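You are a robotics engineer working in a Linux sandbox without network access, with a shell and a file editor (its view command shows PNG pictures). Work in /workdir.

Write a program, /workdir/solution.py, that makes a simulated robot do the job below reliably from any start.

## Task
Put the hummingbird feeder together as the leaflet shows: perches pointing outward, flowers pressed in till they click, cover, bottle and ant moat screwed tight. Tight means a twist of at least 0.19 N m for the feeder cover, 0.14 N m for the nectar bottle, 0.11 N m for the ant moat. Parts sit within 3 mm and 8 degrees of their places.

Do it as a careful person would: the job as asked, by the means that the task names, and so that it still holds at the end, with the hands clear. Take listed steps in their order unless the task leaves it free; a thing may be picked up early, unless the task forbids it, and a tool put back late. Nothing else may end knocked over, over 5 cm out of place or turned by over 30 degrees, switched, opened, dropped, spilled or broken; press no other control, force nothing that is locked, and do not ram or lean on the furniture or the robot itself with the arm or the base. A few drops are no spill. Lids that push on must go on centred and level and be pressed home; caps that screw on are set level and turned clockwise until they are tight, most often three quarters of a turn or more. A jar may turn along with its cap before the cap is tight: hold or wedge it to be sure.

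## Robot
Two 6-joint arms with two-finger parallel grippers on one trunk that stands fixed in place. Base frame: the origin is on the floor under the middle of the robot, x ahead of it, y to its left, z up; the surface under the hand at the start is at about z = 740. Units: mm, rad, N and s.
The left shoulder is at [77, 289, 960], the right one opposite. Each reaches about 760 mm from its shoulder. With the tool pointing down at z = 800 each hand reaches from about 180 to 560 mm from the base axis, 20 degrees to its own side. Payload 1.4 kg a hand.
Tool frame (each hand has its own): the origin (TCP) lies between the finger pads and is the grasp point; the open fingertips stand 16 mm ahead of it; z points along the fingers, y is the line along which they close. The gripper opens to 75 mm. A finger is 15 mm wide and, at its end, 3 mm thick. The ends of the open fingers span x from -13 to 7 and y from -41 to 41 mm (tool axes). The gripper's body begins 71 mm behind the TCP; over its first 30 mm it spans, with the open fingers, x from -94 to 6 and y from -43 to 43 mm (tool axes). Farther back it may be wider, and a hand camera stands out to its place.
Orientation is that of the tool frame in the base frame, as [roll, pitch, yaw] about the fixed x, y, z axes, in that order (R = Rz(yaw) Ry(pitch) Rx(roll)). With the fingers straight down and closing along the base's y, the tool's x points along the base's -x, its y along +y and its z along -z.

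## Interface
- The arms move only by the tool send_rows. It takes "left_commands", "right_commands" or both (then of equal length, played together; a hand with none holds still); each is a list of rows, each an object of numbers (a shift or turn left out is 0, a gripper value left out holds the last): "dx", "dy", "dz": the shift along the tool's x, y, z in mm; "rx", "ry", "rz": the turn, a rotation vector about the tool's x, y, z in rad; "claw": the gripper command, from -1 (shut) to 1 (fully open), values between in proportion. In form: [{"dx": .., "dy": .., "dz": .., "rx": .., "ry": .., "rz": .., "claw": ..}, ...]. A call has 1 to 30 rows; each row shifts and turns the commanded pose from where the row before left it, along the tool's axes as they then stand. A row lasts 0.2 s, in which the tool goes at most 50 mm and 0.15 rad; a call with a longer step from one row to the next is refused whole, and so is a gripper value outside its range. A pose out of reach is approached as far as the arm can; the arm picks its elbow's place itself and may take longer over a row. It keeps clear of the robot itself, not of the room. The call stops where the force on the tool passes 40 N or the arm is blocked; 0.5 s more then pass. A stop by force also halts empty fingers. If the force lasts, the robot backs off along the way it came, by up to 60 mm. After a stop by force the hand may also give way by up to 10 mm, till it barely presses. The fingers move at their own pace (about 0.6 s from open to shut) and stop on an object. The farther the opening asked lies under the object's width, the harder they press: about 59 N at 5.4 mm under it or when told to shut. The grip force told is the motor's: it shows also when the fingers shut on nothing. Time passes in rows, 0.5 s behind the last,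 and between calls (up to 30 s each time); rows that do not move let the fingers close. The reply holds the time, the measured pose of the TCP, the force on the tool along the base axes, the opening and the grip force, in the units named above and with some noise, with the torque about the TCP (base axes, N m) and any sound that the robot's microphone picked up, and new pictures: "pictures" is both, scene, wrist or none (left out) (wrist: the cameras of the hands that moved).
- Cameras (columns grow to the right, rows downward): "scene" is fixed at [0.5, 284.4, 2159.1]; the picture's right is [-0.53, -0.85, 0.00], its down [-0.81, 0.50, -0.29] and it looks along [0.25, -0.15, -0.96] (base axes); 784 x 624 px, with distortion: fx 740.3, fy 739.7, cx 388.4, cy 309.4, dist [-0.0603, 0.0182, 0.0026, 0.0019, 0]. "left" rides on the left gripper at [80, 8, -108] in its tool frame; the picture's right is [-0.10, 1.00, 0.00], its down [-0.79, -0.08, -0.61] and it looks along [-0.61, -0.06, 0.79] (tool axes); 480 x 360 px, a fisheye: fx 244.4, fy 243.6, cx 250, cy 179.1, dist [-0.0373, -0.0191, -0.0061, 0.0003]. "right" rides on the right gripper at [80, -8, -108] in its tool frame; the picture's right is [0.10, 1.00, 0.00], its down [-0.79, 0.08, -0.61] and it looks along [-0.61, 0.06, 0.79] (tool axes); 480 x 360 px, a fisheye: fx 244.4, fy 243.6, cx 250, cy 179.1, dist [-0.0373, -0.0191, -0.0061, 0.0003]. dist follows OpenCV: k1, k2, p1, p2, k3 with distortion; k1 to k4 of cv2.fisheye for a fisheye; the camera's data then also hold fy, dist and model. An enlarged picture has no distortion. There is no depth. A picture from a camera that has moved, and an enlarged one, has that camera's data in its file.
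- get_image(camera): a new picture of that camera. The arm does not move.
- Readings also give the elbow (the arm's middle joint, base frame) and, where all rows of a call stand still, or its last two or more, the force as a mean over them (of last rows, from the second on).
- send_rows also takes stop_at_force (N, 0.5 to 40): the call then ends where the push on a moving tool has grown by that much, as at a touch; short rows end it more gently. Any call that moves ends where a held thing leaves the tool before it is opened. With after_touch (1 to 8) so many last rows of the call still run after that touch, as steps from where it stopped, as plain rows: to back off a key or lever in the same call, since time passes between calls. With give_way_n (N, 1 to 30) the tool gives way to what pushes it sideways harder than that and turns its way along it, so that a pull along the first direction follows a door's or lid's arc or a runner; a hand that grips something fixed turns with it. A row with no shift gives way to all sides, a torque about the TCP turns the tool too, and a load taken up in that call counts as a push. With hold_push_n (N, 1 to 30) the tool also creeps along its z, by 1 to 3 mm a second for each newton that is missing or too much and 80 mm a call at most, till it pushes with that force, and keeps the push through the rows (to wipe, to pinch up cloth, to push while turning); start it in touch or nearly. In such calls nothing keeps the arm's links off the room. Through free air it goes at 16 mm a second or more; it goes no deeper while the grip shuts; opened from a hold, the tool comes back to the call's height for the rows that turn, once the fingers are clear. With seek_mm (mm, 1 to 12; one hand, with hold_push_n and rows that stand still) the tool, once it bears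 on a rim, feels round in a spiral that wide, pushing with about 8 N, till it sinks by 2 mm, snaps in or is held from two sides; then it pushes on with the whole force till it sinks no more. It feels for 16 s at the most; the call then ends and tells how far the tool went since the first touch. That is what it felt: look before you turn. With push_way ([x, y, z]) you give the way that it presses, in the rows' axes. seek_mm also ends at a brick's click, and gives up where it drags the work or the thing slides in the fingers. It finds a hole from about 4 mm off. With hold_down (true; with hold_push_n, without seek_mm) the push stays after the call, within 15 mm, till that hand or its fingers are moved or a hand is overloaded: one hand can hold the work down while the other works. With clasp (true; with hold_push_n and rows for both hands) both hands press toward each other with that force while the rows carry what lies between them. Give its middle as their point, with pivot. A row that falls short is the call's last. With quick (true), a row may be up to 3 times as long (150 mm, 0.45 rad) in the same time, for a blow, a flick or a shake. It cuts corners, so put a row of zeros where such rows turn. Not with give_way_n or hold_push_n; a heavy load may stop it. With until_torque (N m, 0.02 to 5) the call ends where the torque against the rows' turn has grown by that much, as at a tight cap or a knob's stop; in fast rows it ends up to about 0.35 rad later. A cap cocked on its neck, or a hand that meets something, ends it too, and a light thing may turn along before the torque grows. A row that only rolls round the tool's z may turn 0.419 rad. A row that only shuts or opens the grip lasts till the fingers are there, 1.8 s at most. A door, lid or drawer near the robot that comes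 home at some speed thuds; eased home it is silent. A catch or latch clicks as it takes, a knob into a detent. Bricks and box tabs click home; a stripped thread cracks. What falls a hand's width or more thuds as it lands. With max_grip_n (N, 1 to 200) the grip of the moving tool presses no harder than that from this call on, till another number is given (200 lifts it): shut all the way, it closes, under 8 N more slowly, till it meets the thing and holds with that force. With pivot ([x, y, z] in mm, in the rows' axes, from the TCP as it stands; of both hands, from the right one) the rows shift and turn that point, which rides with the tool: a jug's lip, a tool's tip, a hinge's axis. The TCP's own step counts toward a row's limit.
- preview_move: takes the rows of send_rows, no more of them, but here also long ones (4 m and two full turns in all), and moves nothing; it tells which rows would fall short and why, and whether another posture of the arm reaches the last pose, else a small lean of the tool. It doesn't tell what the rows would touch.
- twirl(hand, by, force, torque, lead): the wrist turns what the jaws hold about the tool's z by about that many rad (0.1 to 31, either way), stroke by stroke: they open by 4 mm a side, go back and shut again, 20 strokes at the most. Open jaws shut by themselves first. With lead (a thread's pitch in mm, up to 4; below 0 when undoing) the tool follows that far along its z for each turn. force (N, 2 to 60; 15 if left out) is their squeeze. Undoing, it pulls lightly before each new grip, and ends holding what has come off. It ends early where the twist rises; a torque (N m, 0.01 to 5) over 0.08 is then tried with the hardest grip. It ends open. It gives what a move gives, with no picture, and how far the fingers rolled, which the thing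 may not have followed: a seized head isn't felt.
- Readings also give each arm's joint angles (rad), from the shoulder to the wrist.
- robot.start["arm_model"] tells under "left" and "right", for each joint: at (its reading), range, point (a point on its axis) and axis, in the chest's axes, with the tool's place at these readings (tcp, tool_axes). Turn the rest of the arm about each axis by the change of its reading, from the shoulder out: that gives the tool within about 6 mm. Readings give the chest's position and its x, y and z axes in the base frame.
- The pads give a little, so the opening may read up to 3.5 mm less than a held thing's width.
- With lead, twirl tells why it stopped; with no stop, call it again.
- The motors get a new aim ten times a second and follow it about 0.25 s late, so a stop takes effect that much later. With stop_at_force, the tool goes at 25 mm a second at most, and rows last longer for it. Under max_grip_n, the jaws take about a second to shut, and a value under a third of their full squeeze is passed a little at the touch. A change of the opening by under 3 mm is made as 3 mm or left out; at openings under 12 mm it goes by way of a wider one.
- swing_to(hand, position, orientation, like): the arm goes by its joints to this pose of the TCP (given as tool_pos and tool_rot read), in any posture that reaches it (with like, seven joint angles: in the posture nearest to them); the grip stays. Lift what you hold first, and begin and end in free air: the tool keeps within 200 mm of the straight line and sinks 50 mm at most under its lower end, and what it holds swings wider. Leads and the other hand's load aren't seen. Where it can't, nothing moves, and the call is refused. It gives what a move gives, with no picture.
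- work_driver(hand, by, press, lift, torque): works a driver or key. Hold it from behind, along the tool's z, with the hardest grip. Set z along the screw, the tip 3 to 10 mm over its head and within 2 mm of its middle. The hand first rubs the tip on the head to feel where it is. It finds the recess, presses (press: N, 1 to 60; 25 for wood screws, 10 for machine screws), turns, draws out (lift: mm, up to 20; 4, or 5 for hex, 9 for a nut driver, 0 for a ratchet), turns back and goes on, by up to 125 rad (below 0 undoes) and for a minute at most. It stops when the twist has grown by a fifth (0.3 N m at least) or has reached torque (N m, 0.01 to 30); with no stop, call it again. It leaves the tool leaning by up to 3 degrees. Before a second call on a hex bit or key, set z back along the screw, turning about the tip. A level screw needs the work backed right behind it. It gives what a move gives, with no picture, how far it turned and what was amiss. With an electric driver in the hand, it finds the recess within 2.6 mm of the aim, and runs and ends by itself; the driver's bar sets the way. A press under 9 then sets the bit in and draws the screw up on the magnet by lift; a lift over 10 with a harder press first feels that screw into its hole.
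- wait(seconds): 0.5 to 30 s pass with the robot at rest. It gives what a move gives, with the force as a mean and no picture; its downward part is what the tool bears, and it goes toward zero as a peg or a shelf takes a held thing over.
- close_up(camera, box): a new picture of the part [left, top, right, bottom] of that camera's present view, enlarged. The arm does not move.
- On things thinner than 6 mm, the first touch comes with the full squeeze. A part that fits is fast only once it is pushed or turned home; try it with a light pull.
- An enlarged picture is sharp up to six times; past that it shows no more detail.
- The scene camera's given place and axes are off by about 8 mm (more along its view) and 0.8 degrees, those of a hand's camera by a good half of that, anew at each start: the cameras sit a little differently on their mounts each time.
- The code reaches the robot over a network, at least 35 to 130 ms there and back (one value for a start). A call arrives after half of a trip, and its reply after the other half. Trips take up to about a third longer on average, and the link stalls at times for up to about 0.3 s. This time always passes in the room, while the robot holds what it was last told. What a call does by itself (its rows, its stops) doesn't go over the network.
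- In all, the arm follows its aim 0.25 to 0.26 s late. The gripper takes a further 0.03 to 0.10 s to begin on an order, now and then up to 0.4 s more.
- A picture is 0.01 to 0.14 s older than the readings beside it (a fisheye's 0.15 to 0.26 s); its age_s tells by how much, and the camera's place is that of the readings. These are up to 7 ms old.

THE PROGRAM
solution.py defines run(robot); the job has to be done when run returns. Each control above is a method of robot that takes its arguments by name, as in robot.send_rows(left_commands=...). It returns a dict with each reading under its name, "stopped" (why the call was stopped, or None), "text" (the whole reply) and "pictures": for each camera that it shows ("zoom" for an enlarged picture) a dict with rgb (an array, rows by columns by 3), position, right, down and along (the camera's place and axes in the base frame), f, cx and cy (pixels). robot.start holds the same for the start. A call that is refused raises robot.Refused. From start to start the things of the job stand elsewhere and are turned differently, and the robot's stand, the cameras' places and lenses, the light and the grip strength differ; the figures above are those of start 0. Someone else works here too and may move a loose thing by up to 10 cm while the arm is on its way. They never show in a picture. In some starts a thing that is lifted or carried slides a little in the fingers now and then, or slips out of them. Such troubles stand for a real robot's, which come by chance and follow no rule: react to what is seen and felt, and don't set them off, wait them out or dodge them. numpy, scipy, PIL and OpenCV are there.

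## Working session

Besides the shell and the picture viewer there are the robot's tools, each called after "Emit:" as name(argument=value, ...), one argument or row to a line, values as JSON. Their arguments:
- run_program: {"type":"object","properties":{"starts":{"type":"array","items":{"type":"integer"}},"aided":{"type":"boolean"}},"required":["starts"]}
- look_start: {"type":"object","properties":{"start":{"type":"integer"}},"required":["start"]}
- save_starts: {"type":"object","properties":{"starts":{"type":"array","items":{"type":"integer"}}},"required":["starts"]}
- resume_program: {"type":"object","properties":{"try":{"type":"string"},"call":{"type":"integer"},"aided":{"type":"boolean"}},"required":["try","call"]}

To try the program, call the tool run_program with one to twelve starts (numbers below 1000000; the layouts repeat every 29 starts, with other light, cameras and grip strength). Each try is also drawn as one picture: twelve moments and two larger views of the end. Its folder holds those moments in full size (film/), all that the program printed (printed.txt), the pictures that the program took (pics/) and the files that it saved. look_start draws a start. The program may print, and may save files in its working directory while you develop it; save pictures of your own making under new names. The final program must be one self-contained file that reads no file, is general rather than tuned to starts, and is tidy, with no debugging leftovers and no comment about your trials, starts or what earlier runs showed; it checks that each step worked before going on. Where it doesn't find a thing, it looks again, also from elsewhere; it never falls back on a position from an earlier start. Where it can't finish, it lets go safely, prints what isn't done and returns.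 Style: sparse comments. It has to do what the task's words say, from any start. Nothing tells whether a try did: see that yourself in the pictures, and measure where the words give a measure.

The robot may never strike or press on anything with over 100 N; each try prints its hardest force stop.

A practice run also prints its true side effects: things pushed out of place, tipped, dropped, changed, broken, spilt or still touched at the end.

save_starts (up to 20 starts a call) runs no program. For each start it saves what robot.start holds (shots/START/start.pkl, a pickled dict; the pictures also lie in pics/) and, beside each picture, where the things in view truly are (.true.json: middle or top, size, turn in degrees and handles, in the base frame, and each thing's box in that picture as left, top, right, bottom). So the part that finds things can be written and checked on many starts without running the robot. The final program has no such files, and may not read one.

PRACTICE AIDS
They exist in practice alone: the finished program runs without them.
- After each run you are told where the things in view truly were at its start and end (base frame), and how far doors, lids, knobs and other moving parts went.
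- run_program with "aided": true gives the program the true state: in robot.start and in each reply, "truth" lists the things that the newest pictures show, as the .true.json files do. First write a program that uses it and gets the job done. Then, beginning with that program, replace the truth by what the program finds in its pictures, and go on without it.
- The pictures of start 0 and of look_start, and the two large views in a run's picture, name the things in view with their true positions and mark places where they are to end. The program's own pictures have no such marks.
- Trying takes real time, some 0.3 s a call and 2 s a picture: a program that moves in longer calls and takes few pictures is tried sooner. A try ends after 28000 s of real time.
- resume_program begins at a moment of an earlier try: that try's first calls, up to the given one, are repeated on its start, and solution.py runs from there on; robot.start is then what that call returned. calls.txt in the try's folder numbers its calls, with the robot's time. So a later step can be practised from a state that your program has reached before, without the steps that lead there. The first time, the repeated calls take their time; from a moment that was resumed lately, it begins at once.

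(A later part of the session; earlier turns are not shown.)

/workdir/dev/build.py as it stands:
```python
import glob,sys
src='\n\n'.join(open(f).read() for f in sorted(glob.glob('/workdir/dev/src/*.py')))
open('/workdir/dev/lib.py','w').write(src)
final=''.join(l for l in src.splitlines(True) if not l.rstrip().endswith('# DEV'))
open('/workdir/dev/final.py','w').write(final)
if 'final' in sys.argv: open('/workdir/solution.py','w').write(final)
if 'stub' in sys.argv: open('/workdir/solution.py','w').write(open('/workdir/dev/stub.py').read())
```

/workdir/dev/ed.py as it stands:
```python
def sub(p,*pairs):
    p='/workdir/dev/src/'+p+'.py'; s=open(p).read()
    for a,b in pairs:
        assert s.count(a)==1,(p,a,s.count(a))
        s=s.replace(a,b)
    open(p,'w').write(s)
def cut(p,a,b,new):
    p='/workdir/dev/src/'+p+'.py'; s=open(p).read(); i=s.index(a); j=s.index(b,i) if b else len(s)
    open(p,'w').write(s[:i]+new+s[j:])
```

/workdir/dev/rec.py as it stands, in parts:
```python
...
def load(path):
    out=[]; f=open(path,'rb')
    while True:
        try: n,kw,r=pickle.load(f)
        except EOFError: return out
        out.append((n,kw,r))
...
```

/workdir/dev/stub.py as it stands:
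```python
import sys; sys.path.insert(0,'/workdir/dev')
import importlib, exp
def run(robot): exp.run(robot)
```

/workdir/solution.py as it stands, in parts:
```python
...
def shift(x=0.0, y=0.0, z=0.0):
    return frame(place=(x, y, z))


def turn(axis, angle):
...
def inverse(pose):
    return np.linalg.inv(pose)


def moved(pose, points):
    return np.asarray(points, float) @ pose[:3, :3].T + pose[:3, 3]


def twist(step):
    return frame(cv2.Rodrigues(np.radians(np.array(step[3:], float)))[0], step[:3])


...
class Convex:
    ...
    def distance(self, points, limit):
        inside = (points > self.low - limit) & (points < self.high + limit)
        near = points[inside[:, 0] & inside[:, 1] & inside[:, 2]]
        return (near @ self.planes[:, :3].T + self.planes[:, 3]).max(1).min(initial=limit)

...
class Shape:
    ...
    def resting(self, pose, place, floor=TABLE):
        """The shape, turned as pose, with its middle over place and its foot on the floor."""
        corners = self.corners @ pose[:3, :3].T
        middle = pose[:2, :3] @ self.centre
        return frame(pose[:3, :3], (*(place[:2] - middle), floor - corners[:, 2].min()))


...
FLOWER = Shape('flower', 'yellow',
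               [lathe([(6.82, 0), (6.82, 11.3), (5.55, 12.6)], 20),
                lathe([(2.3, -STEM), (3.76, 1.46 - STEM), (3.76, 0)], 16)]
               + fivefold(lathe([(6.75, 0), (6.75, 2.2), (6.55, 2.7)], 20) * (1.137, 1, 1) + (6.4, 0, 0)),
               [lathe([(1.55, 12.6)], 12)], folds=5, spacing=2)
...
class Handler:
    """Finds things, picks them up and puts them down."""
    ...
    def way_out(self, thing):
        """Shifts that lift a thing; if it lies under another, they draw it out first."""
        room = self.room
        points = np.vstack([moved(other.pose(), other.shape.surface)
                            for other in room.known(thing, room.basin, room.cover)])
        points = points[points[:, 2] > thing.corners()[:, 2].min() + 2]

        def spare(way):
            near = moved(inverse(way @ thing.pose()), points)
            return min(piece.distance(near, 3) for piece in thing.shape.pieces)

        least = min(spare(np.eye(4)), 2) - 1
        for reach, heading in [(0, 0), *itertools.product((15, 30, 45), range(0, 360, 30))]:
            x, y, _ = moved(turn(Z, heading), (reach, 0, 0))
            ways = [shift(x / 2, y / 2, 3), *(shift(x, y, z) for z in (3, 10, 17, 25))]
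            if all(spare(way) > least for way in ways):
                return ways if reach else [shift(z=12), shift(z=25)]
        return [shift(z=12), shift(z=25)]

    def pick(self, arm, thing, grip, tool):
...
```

```bash
cd /workdir/dev; cat lg; cat > t60.py <<'E'
import sys, importlib.util, collections, numpy as np, types
spec=importlib.util.spec_from_file_location('s',sys.argv[1]); s=importlib.util.module_from_spec(spec); spec.loader.exec_module(s)
class T:
    def __init__(o,shape,pose): o.shape,o.p,o.known=shape,pose,True
    def pose(o): return o.p
    def corners(o): return s.moved(o.p,o.shape.corners)
    def middle(o): return s.moved(o.p,o.shape.centre)
def way(thing,others):
    board=next((o for o in others if o.shape is s.BOARD),T(s.BOARD,s.shift(450,390,740)))
    block=next((o for o in others if o.shape is s.BLOCK),T(s.BLOCK,s.shift(550,-300,740)))
    al=list({id(o):o for o in [board,block,*others,thing]}.values())
    room=types.SimpleNamespace(basin=None,cover=None,board=board,block=block,known=lambda *w:[o for o in al if o not in w])
    return s.Handler.way_out(types.SimpleNamespace(room=room),thing)[-1][:2,3]
r=np.random.default_rng(0)
for name,shape,top in (('perch in board',s.PERCH,760),('flower in board',s.FLOWER,760),('bottle in block',s.BOTTLE,745)):
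    c=collections.Counter()
    for _ in range(150):
        at=(550,-300) if shape is s.BOTTLE else (470+r.uniform(-5,5),340+r.uniform(-5,5))
        t=T(shape,s.shift(*at,top)@s.twist(r.normal(0,(0.7,0.7,0.8,1.5,1.5,1.5))))
        c[int(round(np.hypot(*way(t,[T(s.BOARD,s.shift(450,390,740)@s.turn(s.Z,90))]))))]+=1
    print(name,'sideways draw (mm): count',dict(c))
c=collections.Counter()
for _ in range(60):
    b=T(s.BOTTLE,s.shift(400,0,767.7)@s.turn(s.Y,90))
    t=T(s.FLOWER,s.FLOWER.resting(s.turn(s.Y,22),np.array([490,r.uniform(24,30),0])))
    c[int(round(np.hypot(*way(t,[b]))))]+=1
print('flower under lying bottle',dict(c))
E
OMP_NUM_THREADS=1 python t60.py /workdir/solution.py
```

```text
#!/bin/bash
d=$(ls -d /workdir/runs/* | tail -1); [ -n "$1" ] && { d=/workdir/runs/$1; [ -d $d ] || d=$(ls -d /workdir/runs/$1* | tail -1); }
sed -e 's/np.int64//g; s/array//g; s/  */ /g' $d/log.txt | cut -c1-${2:-170}
perch in board sideways draw (mm): count {0: 97, 45: 17, 15: 28, 30: 8}
flower in board sideways draw (mm): count {0: 102, 15: 37, 45: 10, 30: 1}
bottle in block sideways draw (mm): count {0: 150}
flower under lying bottle {15: 40, 0: 20}
```

```bash
cd /workdir/dev; python - <<'E'
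from ed import *
sub('h_job',
('''        """Shifts that lift a thing; if it lies under another, they draw it out first."""
        room = self.room
''','''        """Shifts that lift a thing: straight up out of a hole, but sideways first from under another thing."""
        room, upwards = self.room, [shift(z=12), shift(z=25)]
        if any(stand.known and stand.shape.core.distance(moved(inverse(stand.pose()), thing.corners()), 0) < -3
               for stand in (room.board, room.block)):
            return upwards
'''),
('''                return ways if reach else [shift(z=12), shift(z=25)]
        return [shift(z=12), shift(z=25)]
''','''                return ways if reach else upwards
        return upwards
'''))
E
python build.py final && python -m py_compile ../solution.py && OMP_NUM_THREADS=1 python t60.py /workdir/solution.py; diff /tmp/v058/solution.py ../solution.py; grep -n "def corners" -A4 src/*.py; grep -l "way out" ../runs/*/log.txt | while read f; do echo $f; grep -B2 "way out" $f | cut -c1-130 | grep -v aimed; done | tail -70
```

```text
perch in board sideways draw (mm): count {0: 150}
flower in board sideways draw (mm): count {0: 150}
bottle in block sideways draw (mm): count {0: 150}
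flower under lying bottle {15: 40, 0: 20}
1774,1775c1774,1778
<         """Shifts that lift a thing; if it lies under another, they draw it out first."""
<         room = self.room
---
>         """Shifts that lift a thing: straight up out of a hole, but sideways first from under another thing."""
>         room, upwards = self.room, [shift(z=12), shift(z=25)]
>         if any(stand.known and stand.shape.core.distance(moved(inverse(stand.pose()), thing.corners()), 0) < -3
>                for stand in (room.board, room.block)):
>             return upwards
1789,1790c1792,1793
<                 return ways if reach else [shift(z=12), shift(z=25)]
<         return [shift(z=12), shift(z=25)]
---
>                 return ways if reach else upwards
>         return upwards
src/d_estimate.py:133:    def corners(self):
src/d_estimate.py-134-        return moved(self.pose(), self.shape.corners)
../runs/043_start1/log.txt
   gripped 828 flower 13.3 13.6 0.5 [-1.8, 0.5, 1.2]
   gripped 829 flower 12.5 13.6 0.5 [2.2, -1.4, 0.5]
   way out [12.99  7.5  25.  ]
../runs/046_start17/log.txt
   gripped 59 cover 36.9 36.8 0.0 [3.3, 0.9, 3.9]
   way out [15.   25.98 25.  ]
--
   gripped 158 perch 15.0 15.6 0.0 [3.7, 0.2, 3.5]
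   way out [-15.    25.98  25.  ]
../runs/047_start28/log.txt
   gripped 510 flower 13.1 13.6 0.7 [-5.3, -0.7, 0.6]
   gripped 511 flower 12.3 13.6 0.7 [-5.5, -1.7, 1.0]
   way out [30.  0. 25.]
../runs/047_start7/log.txt
   gripped 197 perch 15.1 15.6 0.0 [1.3, 0.3, 2.6]
   way out [-22.5   38.97  25.  ]
--
   gripped 559 flower 13.3 13.6 0.6 [-2.4, -1.6, 2.5]
   gripped 560 flower 12.8 13.6 0.6 [4.8, 0.7, 1.7]
   way out [15.  0. 25.]
../runs/048_start1/log.txt
   gripped 679 flower 13.3 13.6 0.5 [0.2, 0.2, 2.5]
   gripped 680 flower 12.5 13.6 0.5 [-4.9, 1.7, 1.2]
   way out [ 7.5  12.99 25.  ]
../runs/048_start20/log.txt
   gripped 202 perch 15.0 15.6 0.1 [0.0, 0.6, 3.3]
   way out [12.99  7.5  25.  ]
../runs/048_start4/log.txt
   gripped 904 perch 15.1 15.6 0.1 [-4.9, -1.8, 2.3]
   way out [-25.98  15.    25.  ]
../runs/049_start127/log.txt
   gripped 100 perch 15.1 15.6 0.0 [0.9, 1.3, 3.4]
   way out [30.  0. 25.]
../runs/049_start129/log.txt
   gripped 152 perch 15.0 15.6 0.1 [-4.1, 1.3, 3.0]
   way out [ 0. 30. 25.]
../runs/049_start133/log.txt
   gripped 113 cover 36.9 36.8 0.0 [-5.9, -3.4, 1.8]
   way out [15.   25.98 25.  ]
../runs/057_start1032/log.txt
   gripped 96 cover 36.8 36.8 0.0 [-5.3, -3.5, 3.6]
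   way out [15.   25.98 25.  ]
```

```bash
cd /workdir; python - <<'E'
import json,glob,collections
seen={}
for f in glob.glob('shots/*/pics/*scene.true.json')+glob.glob('shots/*/*scene.true.json'):
    n=int(f.split('/')[1]); 
    if n%29 in seen and n>28: continue
    seen[n%29]=json.load(open(f))
d=seen[0]; print(type(d), (d if isinstance(d,list) else list(d.items()))[:1])
for k in sorted(seen):
    d=seen[k]; d=d if isinstance(d,list) else d.get('things',d)
    out=[]
    for t in d:
        nm=t.get('name',''); m=t.get('middle') or t.get('top')
        if ('perch' in nm and m[2]>757) or ('flower' in nm and m[2]>757) or ('bottle' in nm and 'block' not in nm and m[2]>828.5): out.append((nm,round(m[2])))
    print(k,out)
E
```

```text
<class 'dict'> [('time_s', 0.0)]Traceback (most recent call last):
  File "<stdin>", line 13, in <module>
TypeError: 'NoneType' object is not subscriptable
```

```bash
cd /workdir; python - <<'E'
import json,glob,numpy as np
seen={}
for f in sorted(glob.glob('shots/*/pics/*scene.true.json')+glob.glob('shots/*/*scene.true.json')):
    n=int(f.split('/')[1]); d=json.load(open(f))
    L=next(v for v in d.values() if isinstance(v,list) and v and isinstance(v[0],dict))
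    if len(L)>len(seen.get(n%29,[])): seen[n%29]=L
print(seen[0][0])
for k in sorted(seen):
    out=[]
    for t in seen[k]:
        nm=t.get('name',''); m=t.get('middle') or t.get('top')
        if m and ((('perch' in nm or 'flower' in nm) and m[2]>754) or ('bottle' in nm and 'block' not in nm and m[2]>828.5)): out.append((nm[-6:],round(m[2])))
    print(k,len(seen[k]),out)
c=next(t for t in seen[17] if 'cover' in t['name'])
for t in seen[17]:
    m=t.get('middle') or t.get('top')
    if m and np.hypot(m[0]-c['middle'][0],m[1]-c['middle'][1])<170: print(t['name'],m,t.get('turn'),t.get('size'))
E
```

```text
{'name': 'feeder basin', 'centre': [478.0, -58.0, 754.0], 'size': [174.0, 165.0, 28.0], 'yaw': 28.0, 'tilt': 0, 'foot_top_z': [740.0, 768.0], 'box': [387, 198, 458, 276]}
0 16 []
1 16 []
2 16 []
3 16 []
4 16 []
5 16 []
6 16 []
7 16 []
8 16 []
9 16 []
10 16 []
11 16 []
12 16 []
13 16 []
14 16 []
15 16 []
16 16 []
17 16 []
18 16 []
19 16 []
20 16 []
21 16 []
22 16 []
23 15 []
24 16 []
25 16 []
26 16 []
27 16 []
28 16 []
```

```bash
cd /workdir; python - <<'E'
import json,glob,numpy as np
seen={}
for f in sorted(glob.glob('shots/*/pics/*scene.true.json')+glob.glob('shots/*/*scene.true.json')):
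    n=int(f.split('/')[1]); d=json.load(open(f))
    L=next(v for v in d.values() if isinstance(v,list) and v and isinstance(v[0],dict))
    if len(L)>len(seen.get(n%29,[])): seen[n%29]=L
for k in sorted(seen):
    out=[]
    for t in seen[k]:
        nm=t['name']; m=t['centre']
        if (('perch' in nm or 'flower' in nm) and m[2]>754) or ('bottle' in nm and 'block' not in nm and m[2]>828.5): out.append((nm[-6:],round(m[2]),t['tilt']))
    if out: print(k,out)
c=next(t for t in seen[17] if 'cover' in t['name'])
for t in seen[17]:
    m=t['centre']
    if np.hypot(m[0]-c['centre'][0],m[1]-c['centre'][1])<170: print(t['name'],m,t['yaw'],t['tilt'],t['size'])
E
```

```text
1 [('flower', 762, 0)]
7 [('perch', 761, 0)]
10 [('perch', 755, 5)]
12 [('perch', 761, 0)]
20 [('perch', 755, 7)]
23 [('perch', 755, 5)]
27 [('perch', 755, 6)]
feeder cover [440.0, -186.0, 756.0] -75.0 0 [130.0, 130.0, 32.0]
nectar bottle [426.0, -326.0, 768.0] -78.0 90 [56.0, 56.0, 174.0]
bottle block [600.0, -150.0, 755.0] -90.0 0 [100.0, 90.0, 30.0]
```

```bash
cd /workdir/dev; rm -rf /tmp/v059; cp -r src /tmp/v059; cp ../solution.py /tmp/v059/solution.py; awk 'length>120' ../solution.py | wc -l; grep -c DEV ../solution.py
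```

```text
0
0
```

Emit:
run_program(
  starts=[407,413,418,406,409,423,426,429,430,431,433,434],
)

```text
start 407: the program ran to its end; ended at 1527 s after 837 calls; force stops 0; side effects: none; picture: runs/059_start407/film.png
truly, at the start (base frame, mm): feeder basin middle [540.0, -44.0, 754.0], turned -79.0 degrees; perch middle [387.0, 34.0, 746.0], turned -84.0 degrees; perch middle [340.0, 139.0, 746.0], turned -39.0 degrees; perch middle [581.0, 466.0, 746.0], turned 72.0 degrees; perch middle [328.0, -68.0, 746.0], turned 144.0 degrees; perch middle [621.0, 138.0, 746.0], turned 39.0 degrees; feeder cover middle [390.0, -247.0, 756.0], turned -70.0 degrees; feeding flower middle [368.0, 414.0, 750.0], turned -27.0 degrees; feeding flower middle [410.0, 189.0, 762.0], turned -44.0 degrees; feeding flower middle [408.0, -86.0, 750.0], turned -88.0 degrees; feeding flower middle [340.0, 260.0, 750.0], turned -147.0 degrees; feeding flower middle [522.0, -178.0, 750.0], turned 88.0 degrees; nectar bottle middle [694.0, -297.0, 768.0], turned 33.0 degrees; ant moat middle [502.0, -474.0, 762.0], turned -124.0 degrees; drying board middle [450.0, 240.0, 750.0], turned -90.0 degrees; bottle block middle [599.0, -362.0, 755.0], turned -83.0 degrees
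truly, at the end (base frame, mm): feeder basin middle [392.0, -57.0, 754.0], turned 158.0 degrees; perch middle [424.0, 22.0, 757.0], turned 68.0 degrees; perch middle [313.0, -110.0, 757.0], turned -148.0 degrees; perch middle [481.0, -69.0, 757.0], turned -5.0 degrees; perch middle [321.0, -3.0, 757.0], turned 140.0 degrees; perch middle [412.0, -150.0, 757.0], turned -76.0 degrees; feeder cover middle [390.0, -62.0, 776.0], turned -90.0 degrees; feeding flower middle [426.0, -88.0, 776.0], turned -128.0 degrees; feeding flower middle [426.0, -36.0, 776.0], turned -140.0 degrees; feeding flower middle [376.0, -104.0, 776.0], turned -71.0 degrees; feeding flower middle [377.0, -20.0, 776.0], turned 36.0 degrees; feeding flower middle [346.0, -62.0, 776.0], turned 29.0 degrees; nectar bottle middle [390.0, -62.0, 860.0], turned -43.0 degrees; ant moat middle [390.0, -62.0, 970.0], turned 156.0 degrees; drying board middle [450.0, 240.0, 750.0], turned -90.0 degrees; bottle block middle [598.0, -362.0, 755.0], turned -81.0 degrees
The feeder is put together.

start 413: the program ran to its end; ended at 1599 s after 942 calls; force stops 0; side effects: none; picture: runs/059_start413/film.png
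truly, at the start (base frame, mm): feeder basin middle [431.0, 130.0, 754.0], turned 88.0 degrees; perch middle [346.0, 370.0, 746.0], turned 28.0 degrees; perch middle [311.0, 534.0, 746.0], turned -166.0 degrees; perch middle [539.0, 573.0, 746.0], turned 147.0 degrees; perch middle [494.0, 329.0, 761.0], turned 1.0 degrees; perch middle [300.0, 99.0, 746.0], turned -83.0 degrees; feeder cover middle [356.0, -94.0, 756.0], turned 169.0 degrees; feeding flower middle [307.0, 245.0, 750.0], turned 111.0 degrees; feeding flower middle [397.0, 546.0, 750.0], turned 85.0 degrees; feeding flower middle [391.0, 465.0, 750.0], turned -112.0 degrees; feeding flower middle [557.0, 285.0, 750.0], turned 136.0 degrees; feeding flower middle [551.0, 403.0, 750.0], turned -38.0 degrees; nectar bottle middle [601.0, -121.0, 827.0], turned 0.0 degrees; ant moat middle [479.0, -329.0, 762.0], turned 14.0 degrees; drying board middle [472.0, 381.0, 750.0], turned -89.0 degrees; bottle block middle [558.0, -55.0, 755.0], turned -122.0 degrees
truly, at the end (base frame, mm): feeder basin middle [331.0, 36.0, 754.0], turned -27.0 degrees; perch middle [292.0, -40.0, 757.0], turned -117.0 degrees; perch middle [415.0, 82.0, 757.0], turned 27.0 degrees; perch middle [397.0, -24.0, 757.0], turned -44.0 degrees; perch middle [243.0, 55.0, 757.0], turned 171.0 degrees; perch middle [319.0, 131.0, 757.0], turned 99.0 degrees; feeder cover middle [333.0, 41.0, 776.0], turned 65.0 degrees; feeding flower middle [363.0, 73.0, 776.0], turned -41.0 degrees; feeding flower middle [328.0, -3.0, 776.0], turned -65.0 degrees; feeding flower middle [290.0, 32.0, 776.0], turned -154.0 degrees; feeding flower middle [312.0, 79.0, 776.0], turned 23.0 degrees; feeding flower middle [373.0, 22.0, 776.0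], turned -117.0 degrees; nectar bottle middle [333.0, 41.0, 860.0], turned -179.0 degrees; drying board middle [472.0, 381.0, 750.0], turned -89.0 degrees
Setback: the perch is not where it was
Setback: the right arm was stopped: out of reach
The feeder is put together.

start 418: the program ran to its end; ended at 1576 s after 882 calls; force stops 1, the hardest at 40 N; side effects: none; picture: runs/059_start418/film.png
truly, at the start (base frame, mm): feeder basin middle [378.0, 11.0, 754.0], turned -61.0 degrees; perch middle [682.0, 238.0, 746.0], turned -27.0 degrees; perch middle [471.0, 342.0, 761.0], turned 0.0 degrees; perch middle [313.0, 397.0, 746.0], turned -40.0 degrees; perch middle [359.0, 226.0, 746.0], turned -5.0 degrees; perch middle [540.0, 32.0, 746.0], turned 5.0 degrees; feeder cover middle [407.0, -252.0, 756.0], turned 30.0 degrees; feeding flower middle [368.0, 465.0, 750.0], turned -43.0 degrees; feeding flower middle [330.0, 172.0, 750.0], turned 9.0 degrees; feeding flower middle [532.0, 313.0, 750.0], turned 119.0 degrees; feeding flower middle [300.0, 248.0, 750.0], turned -148.0 degrees; feeding flower middle [559.0, 118.0, 750.0], turned 83.0 degrees; nectar bottle middle [675.0, -301.0, 767.0], turned -15.0 degrees; ant moat middle [592.0, -103.0, 762.0], turned -173.0 degrees; drying board middle [450.0, 290.0, 750.0], turned -90.0 degrees; bottle block middle [567.0, -289.0, 755.0], turned -89.0 degrees
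truly, at the end (base frame, mm): feeder basin middle [360.0, -63.0, 754.0], turned -146.0 degrees; perch middle [361.0, -158.0, 757.0], turned -92.0 degrees; perch middle [312.0, 8.0, 757.0], turned 125.0 degrees; perch middle [418.0, 5.0, 757.0], turned 53.0 degrees; perch middle [276.0, -93.0, 757.0], turned -163.0 degrees; perch middle [449.0, -97.0, 757.0], turned -18.0 degrees; feeder cover middle [363.0, -67.0, 776.0], turned -12.0 degrees; feeding flower middle [354.0, -110.0, 776.0], turned -163.0 degrees; feeding flower middle [396.0, -38.0, 776.0], turned 134.0 degrees; feeding flower middle [320.0, -72.0, 776.0], turned -22.0 degrees; feeding flower middle [401.0, -89.0, 776.0], turned -175.0 degrees; feeding flower middle [346.0, -27.0, 776.0], turned 9.0 degrees; nectar bottle middle [363.0, -67.0, 860.0], turned 73.0 degrees; ant moat middle [363.0, -67.0, 970.0], turned 125.0 degrees; drying board middle [450.0, 290.0, 750.0], turned -90.0 degrees; bottle block middle [567.0, -289.0, 755.0], turned -89.0 degrees
The feeder is put together.

start 406: the program ran to its end; ended at 1665 s after 932 calls; force stops 0; side effects: none; picture: runs/059_start406/film.png
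truly, at the start (base frame, mm): feeder basin middle [478.0, -58.0, 754.0], turned 28.0 degrees; perch middle [257.0, 315.0, 746.0], turned 84.0 degrees; perch middle [253.0, 96.0, 746.0], turned -163.0 degrees; perch middle [328.0, 168.0, 754.0], turned -70.0 degrees; perch middle [314.0, -17.0, 746.0], turned 77.0 degrees; perch middle [562.0, 385.0, 746.0], turned 41.0 degrees; feeder cover middle [332.0, -322.0, 756.0], turned 85.0 degrees; feeding flower middle [482.0, 348.0, 750.0], turned -105.0 degrees; feeding flower middle [545.0, 152.0, 750.0], turned 124.0 degrees; feeding flower middle [277.0, 367.0, 750.0], turned 63.0 degrees; feeding flower middle [244.0, -76.0, 750.0], turned 86.0 degrees; feeding flower middle [531.0, 212.0, 750.0], turned 172.0 degrees; nectar bottle middle [539.0, -229.0, 827.0], turned -28.0 degrees; ant moat middle [548.0, -431.0, 762.0], turned -108.0 degrees; drying board middle [400.0, 240.0, 750.0], turned -90.0 degrees; bottle block middle [563.0, -311.0, 755.0], turned -98.0 degrees
truly, at the end (base frame, mm): feeder basin middle [308.0, -108.0, 754.0], turned -50.0 degrees; perch middle [346.0, -189.0, 757.0], turned -68.0 degrees; perch middle [235.0, -56.0, 757.0], turned 148.0 degrees; perch middle [242.0, -163.0, 757.0], turned -140.0 degrees; perch middle [334.0, -16.0, 757.0], turned 76.0 degrees; perch middle [403.0, -98.0, 757.0], turned 5.0 degrees; feeder cover middle [312.0, -104.0, 776.0], turned -38.0 degrees; feeding flower middle [284.0, -139.0, 776.0], turned -115.0 degrees; feeding flower middle [314.0, -60.0, 776.0], turned -4.0 degrees; feeding flower middle [336.0, -141.0, 776.0], turned -1.0 degrees; feeding flower middle [270.0, -89.0, 776.0], turned -24.0 degrees; feeding flower middle [354.0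, -92.0, 776.0], turned -137.0 degrees; nectar bottle middle [312.0, -104.0, 860.0], turned -178.0 degrees; ant moat middle [312.0, -104.0, 970.0], turned 152.0 degrees; drying board middle [400.0, 240.0, 750.0], turned -90.0 degrees; bottle block middle [563.0, -311.0, 755.0], turned -98.0 degrees
The feeder is put together.

start 409: the program ran to its end; ended at 1619 s after 875 calls; force stops 0; side effects: none; picture: runs/059_start409/film.png
truly, at the start (base frame, mm): feeder basin middle [545.0, 0.0, 754.0], turned -90.0 degrees; perch middle [366.0, 279.0, 746.0], turned -19.0 degrees; perch middle [640.0, 473.0, 746.0], turned 113.0 degrees; perch middle [343.0, 202.0, 746.0], turned 143.0 degrees; perch middle [614.0, 144.0, 746.0], turned 140.0 degrees; perch middle [649.0, 220.0, 746.0], turned 55.0 degrees; feeder cover middle [401.0, -197.0, 756.0], turned -78.0 degrees; feeding flower middle [372.0, 381.0, 750.0], turned -173.0 degrees; feeding flower middle [415.0, 465.0, 750.0], turned 140.0 degrees; feeding flower middle [404.0, -51.0, 750.0], turned 143.0 degrees; feeding flower middle [425.0, 407.0, 752.0], turned 114.0 degrees; feeding flower middle [580.0, 240.0, 750.0], turned 75.0 degrees; nectar bottle middle [566.0, -159.0, 768.0], turned -80.0 degrees; ant moat middle [436.0, -380.0, 762.0], turned -127.0 degrees; drying board middle [500.0, 290.0, 750.0], turned -90.0 degrees; bottle block middle [615.0, -256.0, 755.0], turned -92.0 degrees
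truly, at the end (base frame, mm): feeder basin middle [373.0, 13.0, 754.0], turned 106.0 degrees; perch middle [419.0, -64.0, 757.0], turned -55.0 degrees; perch middle [312.0, -61.0, 757.0], turned -128.0 degrees; perch middle [455.0, 37.0, 757.0], turned 17.0 degrees; perch middle [370.0, 102.0, 757.0], turned 88.0 degrees; perch middle [282.0, 42.0, 757.0], turned 160.0 degrees; feeder cover middle [368.0, 11.0, 776.0], turned -114.0 degrees; feeding flower middle [411.0, 20.0, 776.0], turned 56.0 degrees; feeding flower middle [390.0, -27.0, 776.0], turned 163.0 degrees; feeding flower middle [328.0, 29.0, 776.0], turned 92.0 degrees; feeding flower middle [338.0, -21.0, 776.0], turned -87.0 degrees; feeding flower middle [372.0, 55.0, 776.0], turned -100.0 degrees; nectar bottle middle [368.0, 11.0, 860.0], turned -46.0 degrees; ant moat middle [368.0, 11.0, 970.0], turned -138.0 degrees; drying board middle [501.0, 290.0, 750.0], turned -90.0 degrees
The feeder is put together.

start 423: the program ran to its end; ended at 1613 s after 879 calls; force stops 0; side effects: none; picture: runs/059_start423/film.png
truly, at the start (base frame, mm): feeder basin middle [545.0, 100.0, 754.0], turned -90.0 degrees; perch middle [636.0, 247.0, 746.0], turned -138.0 degrees; perch middle [331.0, 201.0, 746.0], turned -159.0 degrees; perch middle [661.0, 382.0, 746.0], turned -163.0 degrees; perch middle [382.0, 568.0, 746.0], turned 106.0 degrees; perch middle [412.0, 132.0, 746.0], turned 44.0 degrees; feeder cover middle [440.0, -186.0, 756.0], turned -75.0 degrees; feeding flower middle [531.0, 478.0, 752.0], turned -84.0 degrees; feeding flower middle [390.0, 274.0, 750.0], turned -117.0 degrees; feeding flower middle [448.0, 227.0, 750.0], turned -99.0 degrees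; feeding flower middle [561.0, 568.0, 750.0], turned 25.0 degrees; feeding flower middle [663.0, 144.0, 750.0], turned 112.0 degrees; nectar bottle middle [426.0, -326.0, 768.0], turned -78.0 degrees; ant moat middle [393.0, 31.0, 762.0], turned -23.0 degrees; drying board middle [463.0, 381.0, 750.0], turned -86.0 degrees; bottle block middle [600.0, -150.0, 755.0], turned -90.0 degrees
truly, at the end (base frame, mm): feeder basin middle [388.0, -57.0, 754.0], turned -1.0 degrees; perch middle [387.0, -143.0, 757.0], turned -91.0 degrees; perch middle [442.0, 21.0, 757.0], turned 54.0 degrees; perch middle [474.0, -81.0, 757.0], turned -19.0 degrees; perch middle [335.0, 23.0, 757.0], turned 125.0 degrees; perch middle [301.0, -79.0, 757.0], turned -163.0 degrees; feeder cover middle [388.0, -52.0, 776.0], turned 79.0 degrees; feeding flower middle [348.0, -70.0, 776.0], turned -7.0 degrees; feeding flower middle [431.0, -60.0, 776.0], turned 30.0 degrees; feeding flower middle [409.0, -13.0, 776.0], turned 122.0 degrees; feeding flower middle [393.0, -96.0, 776.0], turned -162.0 degrees; feeding flower middle [358.0, -20.0, 776.0], turned -36.0 degrees; nectar bottle middle [388.0, -52.0, 860.0], turned -91.0 degrees; ant moat middle [388.0, -52.0, 970.0], turned 37.0 degrees; drying board middle [463.0, 381.0, 750.0], turned -85.0 degrees
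Setback: no way was found to take the flower to its place
The feeder is put together.

start 426: the program ran to its end; ended at 1492 s after 827 calls; force stops 0; side effects: none; picture: runs/059_start426/film.png
truly, at the start (base frame, mm): feeder basin middle [373.0, -131.0, 754.0], turned -3.0 degrees; perch middle [309.0, 223.0, 746.0], turned -72.0 degrees; perch middle [611.0, 50.0, 746.0], turned -82.0 degrees; perch middle [520.0, 260.0, 755.0], turned -176.0 degrees; perch middle [318.0, 294.0, 746.0], turned -67.0 degrees; perch middle [302.0, 8.0, 746.0], turned -80.0 degrees; feeder cover middle [377.0, -373.0, 756.0], turned 49.0 degrees; feeding flower middle [482.0, 66.0, 750.0], turned 166.0 degrees; feeding flower middle [483.0, 416.0, 750.0], turned -146.0 degrees; feeding flower middle [568.0, 153.0, 750.0], turned -44.0 degrees; feeding flower middle [362.0, 429.0, 750.0], turned 74.0 degrees; feeding flower middle [553.0, 336.0, 750.0], turned 95.0 degrees; nectar bottle middle [628.0, -45.0, 768.0], turned -146.0 degrees; ant moat middle [517.0, -411.0, 762.0], turned -70.0 degrees; bottle block middle [550.0, -300.0, 755.0], turned -90.0 degrees; drying board middle [450.0, 240.0, 750.0], turned -92.0 degrees
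truly, at the end (base frame, mm): feeder basin middle [387.0, -159.0, 754.0], turned -87.0 degrees; perch middle [302.0, -164.0, 757.0], turned -177.0 degrees; perch middle [469.0, -208.0, 757.0], turned -33.0 degrees; perch middle [463.0, -101.0, 757.0], turned 39.0 degrees; perch middle [370.0, -247.0, 757.0], turned -104.0 degrees; perch middle [359.0, -74.0, 757.0], turned 112.0 degrees; feeder cover middle [393.0, -159.0, 776.0], turned 6.0 degrees; feeding flower middle [414.0, -121.0, 776.0], turned -120.0 degrees; feeding flower middle [397.0, -202.0, 776.0], turned 93.0 degrees; feeding flower middle [436.0, -168.0, 776.0], turned -139.0 degrees; feeding flower middle [352.0, -177.0, 776.0], turned -102.0 degrees; feeding flower middle [363.0, -126.0, 776.0], turned 125.0 degrees; nectar bottle middle [393.0, -159.0, 860.0], turned -68.0 degrees; ant moat middle [393.0, -159.0, 970.0], turned 121.0 degrees; drying board middle [450.0, 240.0, 750.0], turned -92.0 degrees; bottle block middle [550.0, -300.0, 755.0], turned -90.0 degrees
The feeder is put together.

start 429: the program ran to its end; ended at 1735 s after 932 calls; force stops 0; side effects: none; picture: runs/059_start429/film.png
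truly, at the start (base frame, mm): feeder basin middle [476.0, -14.0, 754.0], turned -156.0 degrees; perch middle [528.0, 142.0, 755.0], turned 70.0 degrees; perch middle [392.0, 207.0, 746.0], turned -99.0 degrees; perch middle [442.0, 468.0, 746.0], turned -117.0 degrees; perch middle [766.0, 248.0, 746.0], turned 34.0 degrees; perch middle [410.0, 368.0, 746.0], turned -88.0 degrees; feeder cover middle [485.0, -223.0, 756.0], turned -84.0 degrees; feeding flower middle [640.0, 120.0, 750.0], turned 98.0 degrees; feeding flower middle [473.0, 212.0, 750.0], turned -23.0 degrees; feeding flower middle [587.0, 462.0, 750.0], turned -116.0 degrees; feeding flower middle [382.0, 137.0, 750.0], turned 52.0 degrees; feeding flower middle [665.0, 172.0, 750.0], turned 89.0 degrees; nectar bottle middle [684.0, -93.0, 768.0], turned -113.0 degrees; ant moat middle [519.0, -362.0, 762.0], turned 166.0 degrees; drying board middle [550.0, 290.0, 750.0], turned -90.0 degrees; bottle block middle [650.0, -250.0, 755.0], turned -90.0 degrees
truly, at the end (base frame, mm): feeder basin middle [480.0, -169.0, 754.0], turned 56.0 degrees; perch middle [547.0, -109.0, 757.0], turned 39.0 degrees; perch middle [444.0, -80.0, 757.0], turned 111.0 degrees; perch middle [551.0, -216.0, 757.0], turned -32.0 degrees; perch middle [385.0, -169.0, 757.0], turned -177.0 degrees; perch middle [451.0, -253.0, 757.0], turned -106.0 degrees; feeder cover middle [476.0, -165.0, 776.0], turned 148.0 degrees; feeding flower middle [499.0, -128.0, 776.0], turned 6.0 degrees; feeding flower middle [435.0, -182.0, 776.0], turned -126.0 degrees; feeding flower middle [479.0, -209.0, 776.0], turned 70.0 degrees; feeding flower middle [447.0, -132.0, 776.0], turned 79.0 degrees; feeding flower middle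 [518.0, -176.0, 776.0], turned -81.0 degrees; nectar bottle middle [476.0, -165.0, 860.0], turned -2.0 degrees; ant moat middle [476.0, -165.0, 970.0], turned 83.0 degrees; drying board middle [550.0, 290.0, 750.0], turned -90.0 degrees
Setback: the cover is not where it was
The feeder is put together.

start 430: the program ran to its end; ended at 812 s after 415 calls; force stops 0; side effects: none; picture: runs/059_start430/film.png
truly, at the start (base frame, mm): feeder basin middle [518.0, -6.0, 754.0], turned -105.0 degrees; perch middle [350.0, 502.0, 746.0], turned -101.0 degrees; perch middle [300.0, 181.0, 746.0], turned -134.0 degrees; perch middle [530.0, 238.0, 752.0], turned -98.0 degrees; perch middle [351.0, -17.0, 746.0], turned -169.0 degrees; perch middle [598.0, 231.0, 746.0], turned -62.0 degrees; feeder cover middle [357.0, -211.0, 756.0], turned 81.0 degrees; feeding flower middle [318.0, 117.0, 750.0], turned 160.0 degrees; feeding flower middle [375.0, 338.0, 752.0], turned 116.0 degrees; feeding flower middle [296.0, 303.0, 750.0], turned -15.0 degrees; feeding flower middle [545.0, 441.0, 750.0], turned 20.0 degrees; feeding flower middle [283.0, -41.0, 750.0], turned -110.0 degrees; nectar bottle middle [678.0, -350.0, 768.0], turned -101.0 degrees; ant moat middle [385.0, -432.0, 762.0], turned 26.0 degrees; bottle block middle [599.0, -300.0, 755.0], turned -61.0 degrees; drying board middle [450.0, 290.0, 750.0], turned -90.0 degrees
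truly, at the end (base frame, mm): feeder basin middle [328.0, -55.0, 754.0], turned -121.0 degrees; perch middle [353.0, 31.0, 757.0], turned 77.0 degrees; perch middle [264.0, -117.0, 757.0], turned -139.0 degrees; perch middle [424.0, 489.0, 753.0], turned 55.0 degrees; perch middle [368.0, -142.0, 757.0], turned -67.0 degrees; perch middle [423.0, -50.0, 757.0], turned 5.0 degrees; feeder cover middle [332.0, -58.0, 776.0], turned -45.0 degrees; feeding flower middle [318.0, 117.0, 750.0], turned 160.0 degrees; feeding flower middle [375.0, 338.0, 752.0], turned 116.0 degrees; feeding flower middle [296.0, 303.0, 750.0], turned -15.0 degrees; feeding flower middle [545.0, 441.0, 750.0], turned 20.0 degrees; feeding flower middle [486.0, -220.0, 750.0], turned -139.0 degrees; nectar bottle middle [678.0, -350.0, 768.0], turned -101.0 degrees; ant moat middle [399.0, -423.0, 769.0], turned 47.0 degrees; drying board middle [450.0, 290.0, 750.0], turned -90.0 degrees; bottle block middle [599.0, -300.0, 755.0], turned -61.0 degrees
Setback: the right hand met something
Setback: no way was found to take the perch to its place
Setback: no way was found to take the perch to its place
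Setback: no way was found to take the perch to its place
Setback: no way was found to take the perch to its place
Setback: no way was found to take the perch to its place
Setback: no way was found to take the perch to its place
Setback: no way was found to take the perch to its place
Setback: no way was found to take the perch to its place
Setback: no way was found to take the perch to its place
Not finished: no way was found to take the perch to its place. Not fitted: perch, flower, flower, flower, flower, flower, bottle, moat.

start 431: the program ran to its end; ended at 1742 s after 941 calls; force stops 0; side effects: none; picture: runs/059_start431/film.png
truly, at the start (base frame, mm): feeder basin middle [513.0, 18.0, 754.0], turned 0.0 degrees; perch middle [383.0, 201.0, 746.0], turned -20.0 degrees; perch middle [431.0, 545.0, 746.0], turned -166.0 degrees; perch middle [391.0, 65.0, 746.0], turned 91.0 degrees; perch middle [652.0, 107.0, 746.0], turned 91.0 degrees; perch middle [639.0, -6.0, 746.0], turned -123.0 degrees; feeder cover middle [383.0, -323.0, 756.0], turned -174.0 degrees; feeding flower middle [343.0, 351.0, 750.0], turned 173.0 degrees; feeding flower middle [403.0, 402.0, 750.0], turned 126.0 degrees; feeding flower middle [657.0, 196.0, 750.0], turned -107.0 degrees; feeding flower middle [613.0, 436.0, 750.0], turned 127.0 degrees; feeding flower middle [371.0, 486.0, 750.0], turned -47.0 degrees; nectar bottle middle [649.0, -275.0, 768.0], turned -160.0 degrees; ant moat middle [512.0, -298.0, 762.0], turned -29.0 degrees; bottle block middle [607.0, -183.0, 755.0], turned -102.0 degrees; drying board middle [499.0, 328.0, 750.0], turned -92.0 degrees
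truly, at the end (base frame, mm): feeder basin middle [404.0, -101.0, 754.0], turned -126.0 degrees; perch middle [438.0, -191.0, 757.0], turned -71.0 degrees; perch middle [335.0, -52.0, 757.0], turned 145.0 degrees; perch middle [436.0, -18.0, 757.0], turned 73.0 degrees; perch middle [336.0, -159.0, 757.0], turned -143.0 degrees; perch middle [500.0, -103.0, 757.0], turned 1.0 degrees; feeder cover middle [409.0, -104.0, 776.0], turned -49.0 degrees; feeding flower middle [419.0, -62.0, 776.0], turned 41.0 degrees; feeding flower middle [426.0, -145.0, 776.0], turned 72.0 degrees; feeding flower middle [371.0, -82.0, 776.0], turned 148.0 degrees; feeding flower middle [453.0, -101.0, 776.0], turned 18.0 degrees; feeding flower middle [376.0, -133.0, 776.0], turned -130.0 degrees; nectar bottle middle [409.0, -104.0, 860.0], turned -109.0 degrees; ant moat middle [409.0, -104.0, 970.0], turned 161.0 degrees; drying board middle [499.0, 328.0, 750.0], turned -92.0 degrees
Setback: the flower is not where it was
Setback: the left arm was stopped: out of reach
The feeder is put together.

start 433: the program ran to its end; ended at 1601 s after 876 calls; force stops 1, the hardest at 40 N; side effects: none; picture: runs/059_start433/film.png
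truly, at the start (base frame, mm): feeder basin middle [624.0, 101.0, 754.0], turned -107.0 degrees; perch middle [620.0, 488.0, 755.0], turned 136.0 degrees; perch middle [416.0, 240.0, 746.0], turned 32.0 degrees; perch middle [464.0, 405.0, 746.0], turned 115.0 degrees; perch middle [390.0, 506.0, 746.0], turned -178.0 degrees; perch middle [415.0, 132.0, 746.0], turned 100.0 degrees; feeder cover middle [436.0, -250.0, 756.0], turned 23.0 degrees; feeding flower middle [459.0, 453.0, 750.0], turned -2.0 degrees; feeding flower middle [566.0, 557.0, 750.0], turned 149.0 degrees; feeding flower middle [382.0, 328.0, 750.0], turned 84.0 degrees; feeding flower middle [409.0, 383.0, 750.0], turned 155.0 degrees; feeding flower middle [645.0, 347.0, 750.0], turned 80.0 degrees; nectar bottle middle [414.0, 33.0, 768.0], turned 80.0 degrees; ant moat middle [501.0, -108.0, 762.0], turned 80.0 degrees; drying board middle [550.0, 390.0, 750.0], turned -90.0 degrees
truly, at the end (base frame, mm): feeder basin middle [454.0, -182.0, 754.0], turned -155.0 degrees; perch middle [536.0, -230.0, 757.0], turned -28.0 degrees; perch middle [366.0, -198.0, 757.0], turned -172.0 degrees; perch middle [439.0, -276.0, 757.0], turned -101.0 degrees; perch middle [522.0, -124.0, 757.0], turned 44.0 degrees; perch middle [417.0, -104.0, 757.0], turned 116.0 degrees; feeder cover middle [456.0, -187.0, 776.0], turned -120.0 degrees; feeding flower middle [474.0, -227.0, 776.0], turned -41.0 degrees; feeding flower middle [500.0, -182.0, 776.0], turned -5.0 degrees; feeding flower middle [424.0, -216.0, 776.0], turned -81.0 degrees; feeding flower middle [418.0, -165.0, 776.0], turned -121.0 degrees; feeding flower middle [465.0, -143.0, 776.0], turned 35.0 degrees; nectar bottle middle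 [456.0, -186.0, 861.0], turned 28.0 degrees; ant moat middle [563.0, -44.0, 765.0], turned -176.0 degrees; drying board middle [550.0, 390.0, 750.0], turned -90.0 degrees
Setback: the left arm cannot reach so far
Setback: the right arm was stopped: out of reach
Setback: the right arm was stopped: out of reach
Setback: the right arm was stopped: out of reach
Setback: the right arm was stopped: out of reach
Setback: the right arm was stopped: out of reach
Setback: the right arm was stopped: out of reach
Setback: the right arm was stopped: out of reach
Setback: the right arm was stopped: out of reach
Not finished: the right arm was stopped: out of reach. Not fitted: bottle, moat.

start 434: the program ran to its end; ended at 1574 s after 858 calls; force stops 0; side effects: none; picture: runs/059_start434/film.png
truly, at the start (base frame, mm): feeder basin middle [499.0, -63.0, 754.0], turned -85.0 degrees; perch middle [621.0, 128.0, 746.0], turned 21.0 degrees; perch middle [300.0, 369.0, 746.0], turned -178.0 degrees; perch middle [429.0, 377.0, 746.0], turned -114.0 degrees; perch middle [339.0, -17.0, 746.0], turned -150.0 degrees; perch middle [326.0, 54.0, 746.0], turned -144.0 degrees; feeder cover middle [420.0, -322.0, 756.0], turned 92.0 degrees; feeding flower middle [352.0, 240.0, 750.0], turned -121.0 degrees; feeding flower middle [499.0, 352.0, 750.0], turned 68.0 degrees; feeding flower middle [532.0, 67.0, 750.0], turned -60.0 degrees; feeding flower middle [630.0, -36.0, 750.0], turned -11.0 degrees; feeding flower middle [305.0, 139.0, 750.0], turned -29.0 degrees; nectar bottle middle [727.0, -461.0, 768.0], turned -62.0 degrees; ant moat middle [579.0, -448.0, 762.0], turned -9.0 degrees; drying board middle [450.0, 190.0, 750.0], turned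 -90.0 degrees; bottle block middle [619.0, -323.0, 755.0], turned -97.0 degrees
truly, at the end (base frame, mm): feeder basin middle [376.0, -117.0, 754.0], turned 168.0 degrees; perch middle [393.0, -33.0, 757.0], turned 79.0 degrees; perch middle [295.0, -78.0, 757.0], turned 151.0 degrees; perch middle [465.0, -112.0, 757.0], turned 7.0 degrees; perch middle [413.0, -205.0, 757.0], turned -65.0 degrees; perch middle [308.0, -184.0, 757.0], turned -137.0 degrees; feeder cover middle [375.0, -123.0, 776.0], turned -68.0 degrees; feeding flower middle [417.0, -133.0, 776.0], turned -131.0 degrees; feeding flower middle [378.0, -167.0, 776.0], turned 141.0 degrees; feeding flower middle [398.0, -85.0, 776.0], turned -158.0 degrees; feeding flower middle [334.0, -139.0, 776.0], turned 57.0 degrees; feeding flower middle [346.0, -89.0, 776.0], turned -23.0 degrees; nectar bottle middle [375.0, -123.0, 860.0], turned -154.0 degrees; ant moat middle [375.0, -123.0, 970.0], turned -106.0 degrees; drying board middle [450.0, 190.0, 750.0], turned -90.0 degrees; bottle block middle [619.0, -323.0, 755.0], turned -97.0 degrees
Setback: the hand did not get to the bottle
The feeder is put together.
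```

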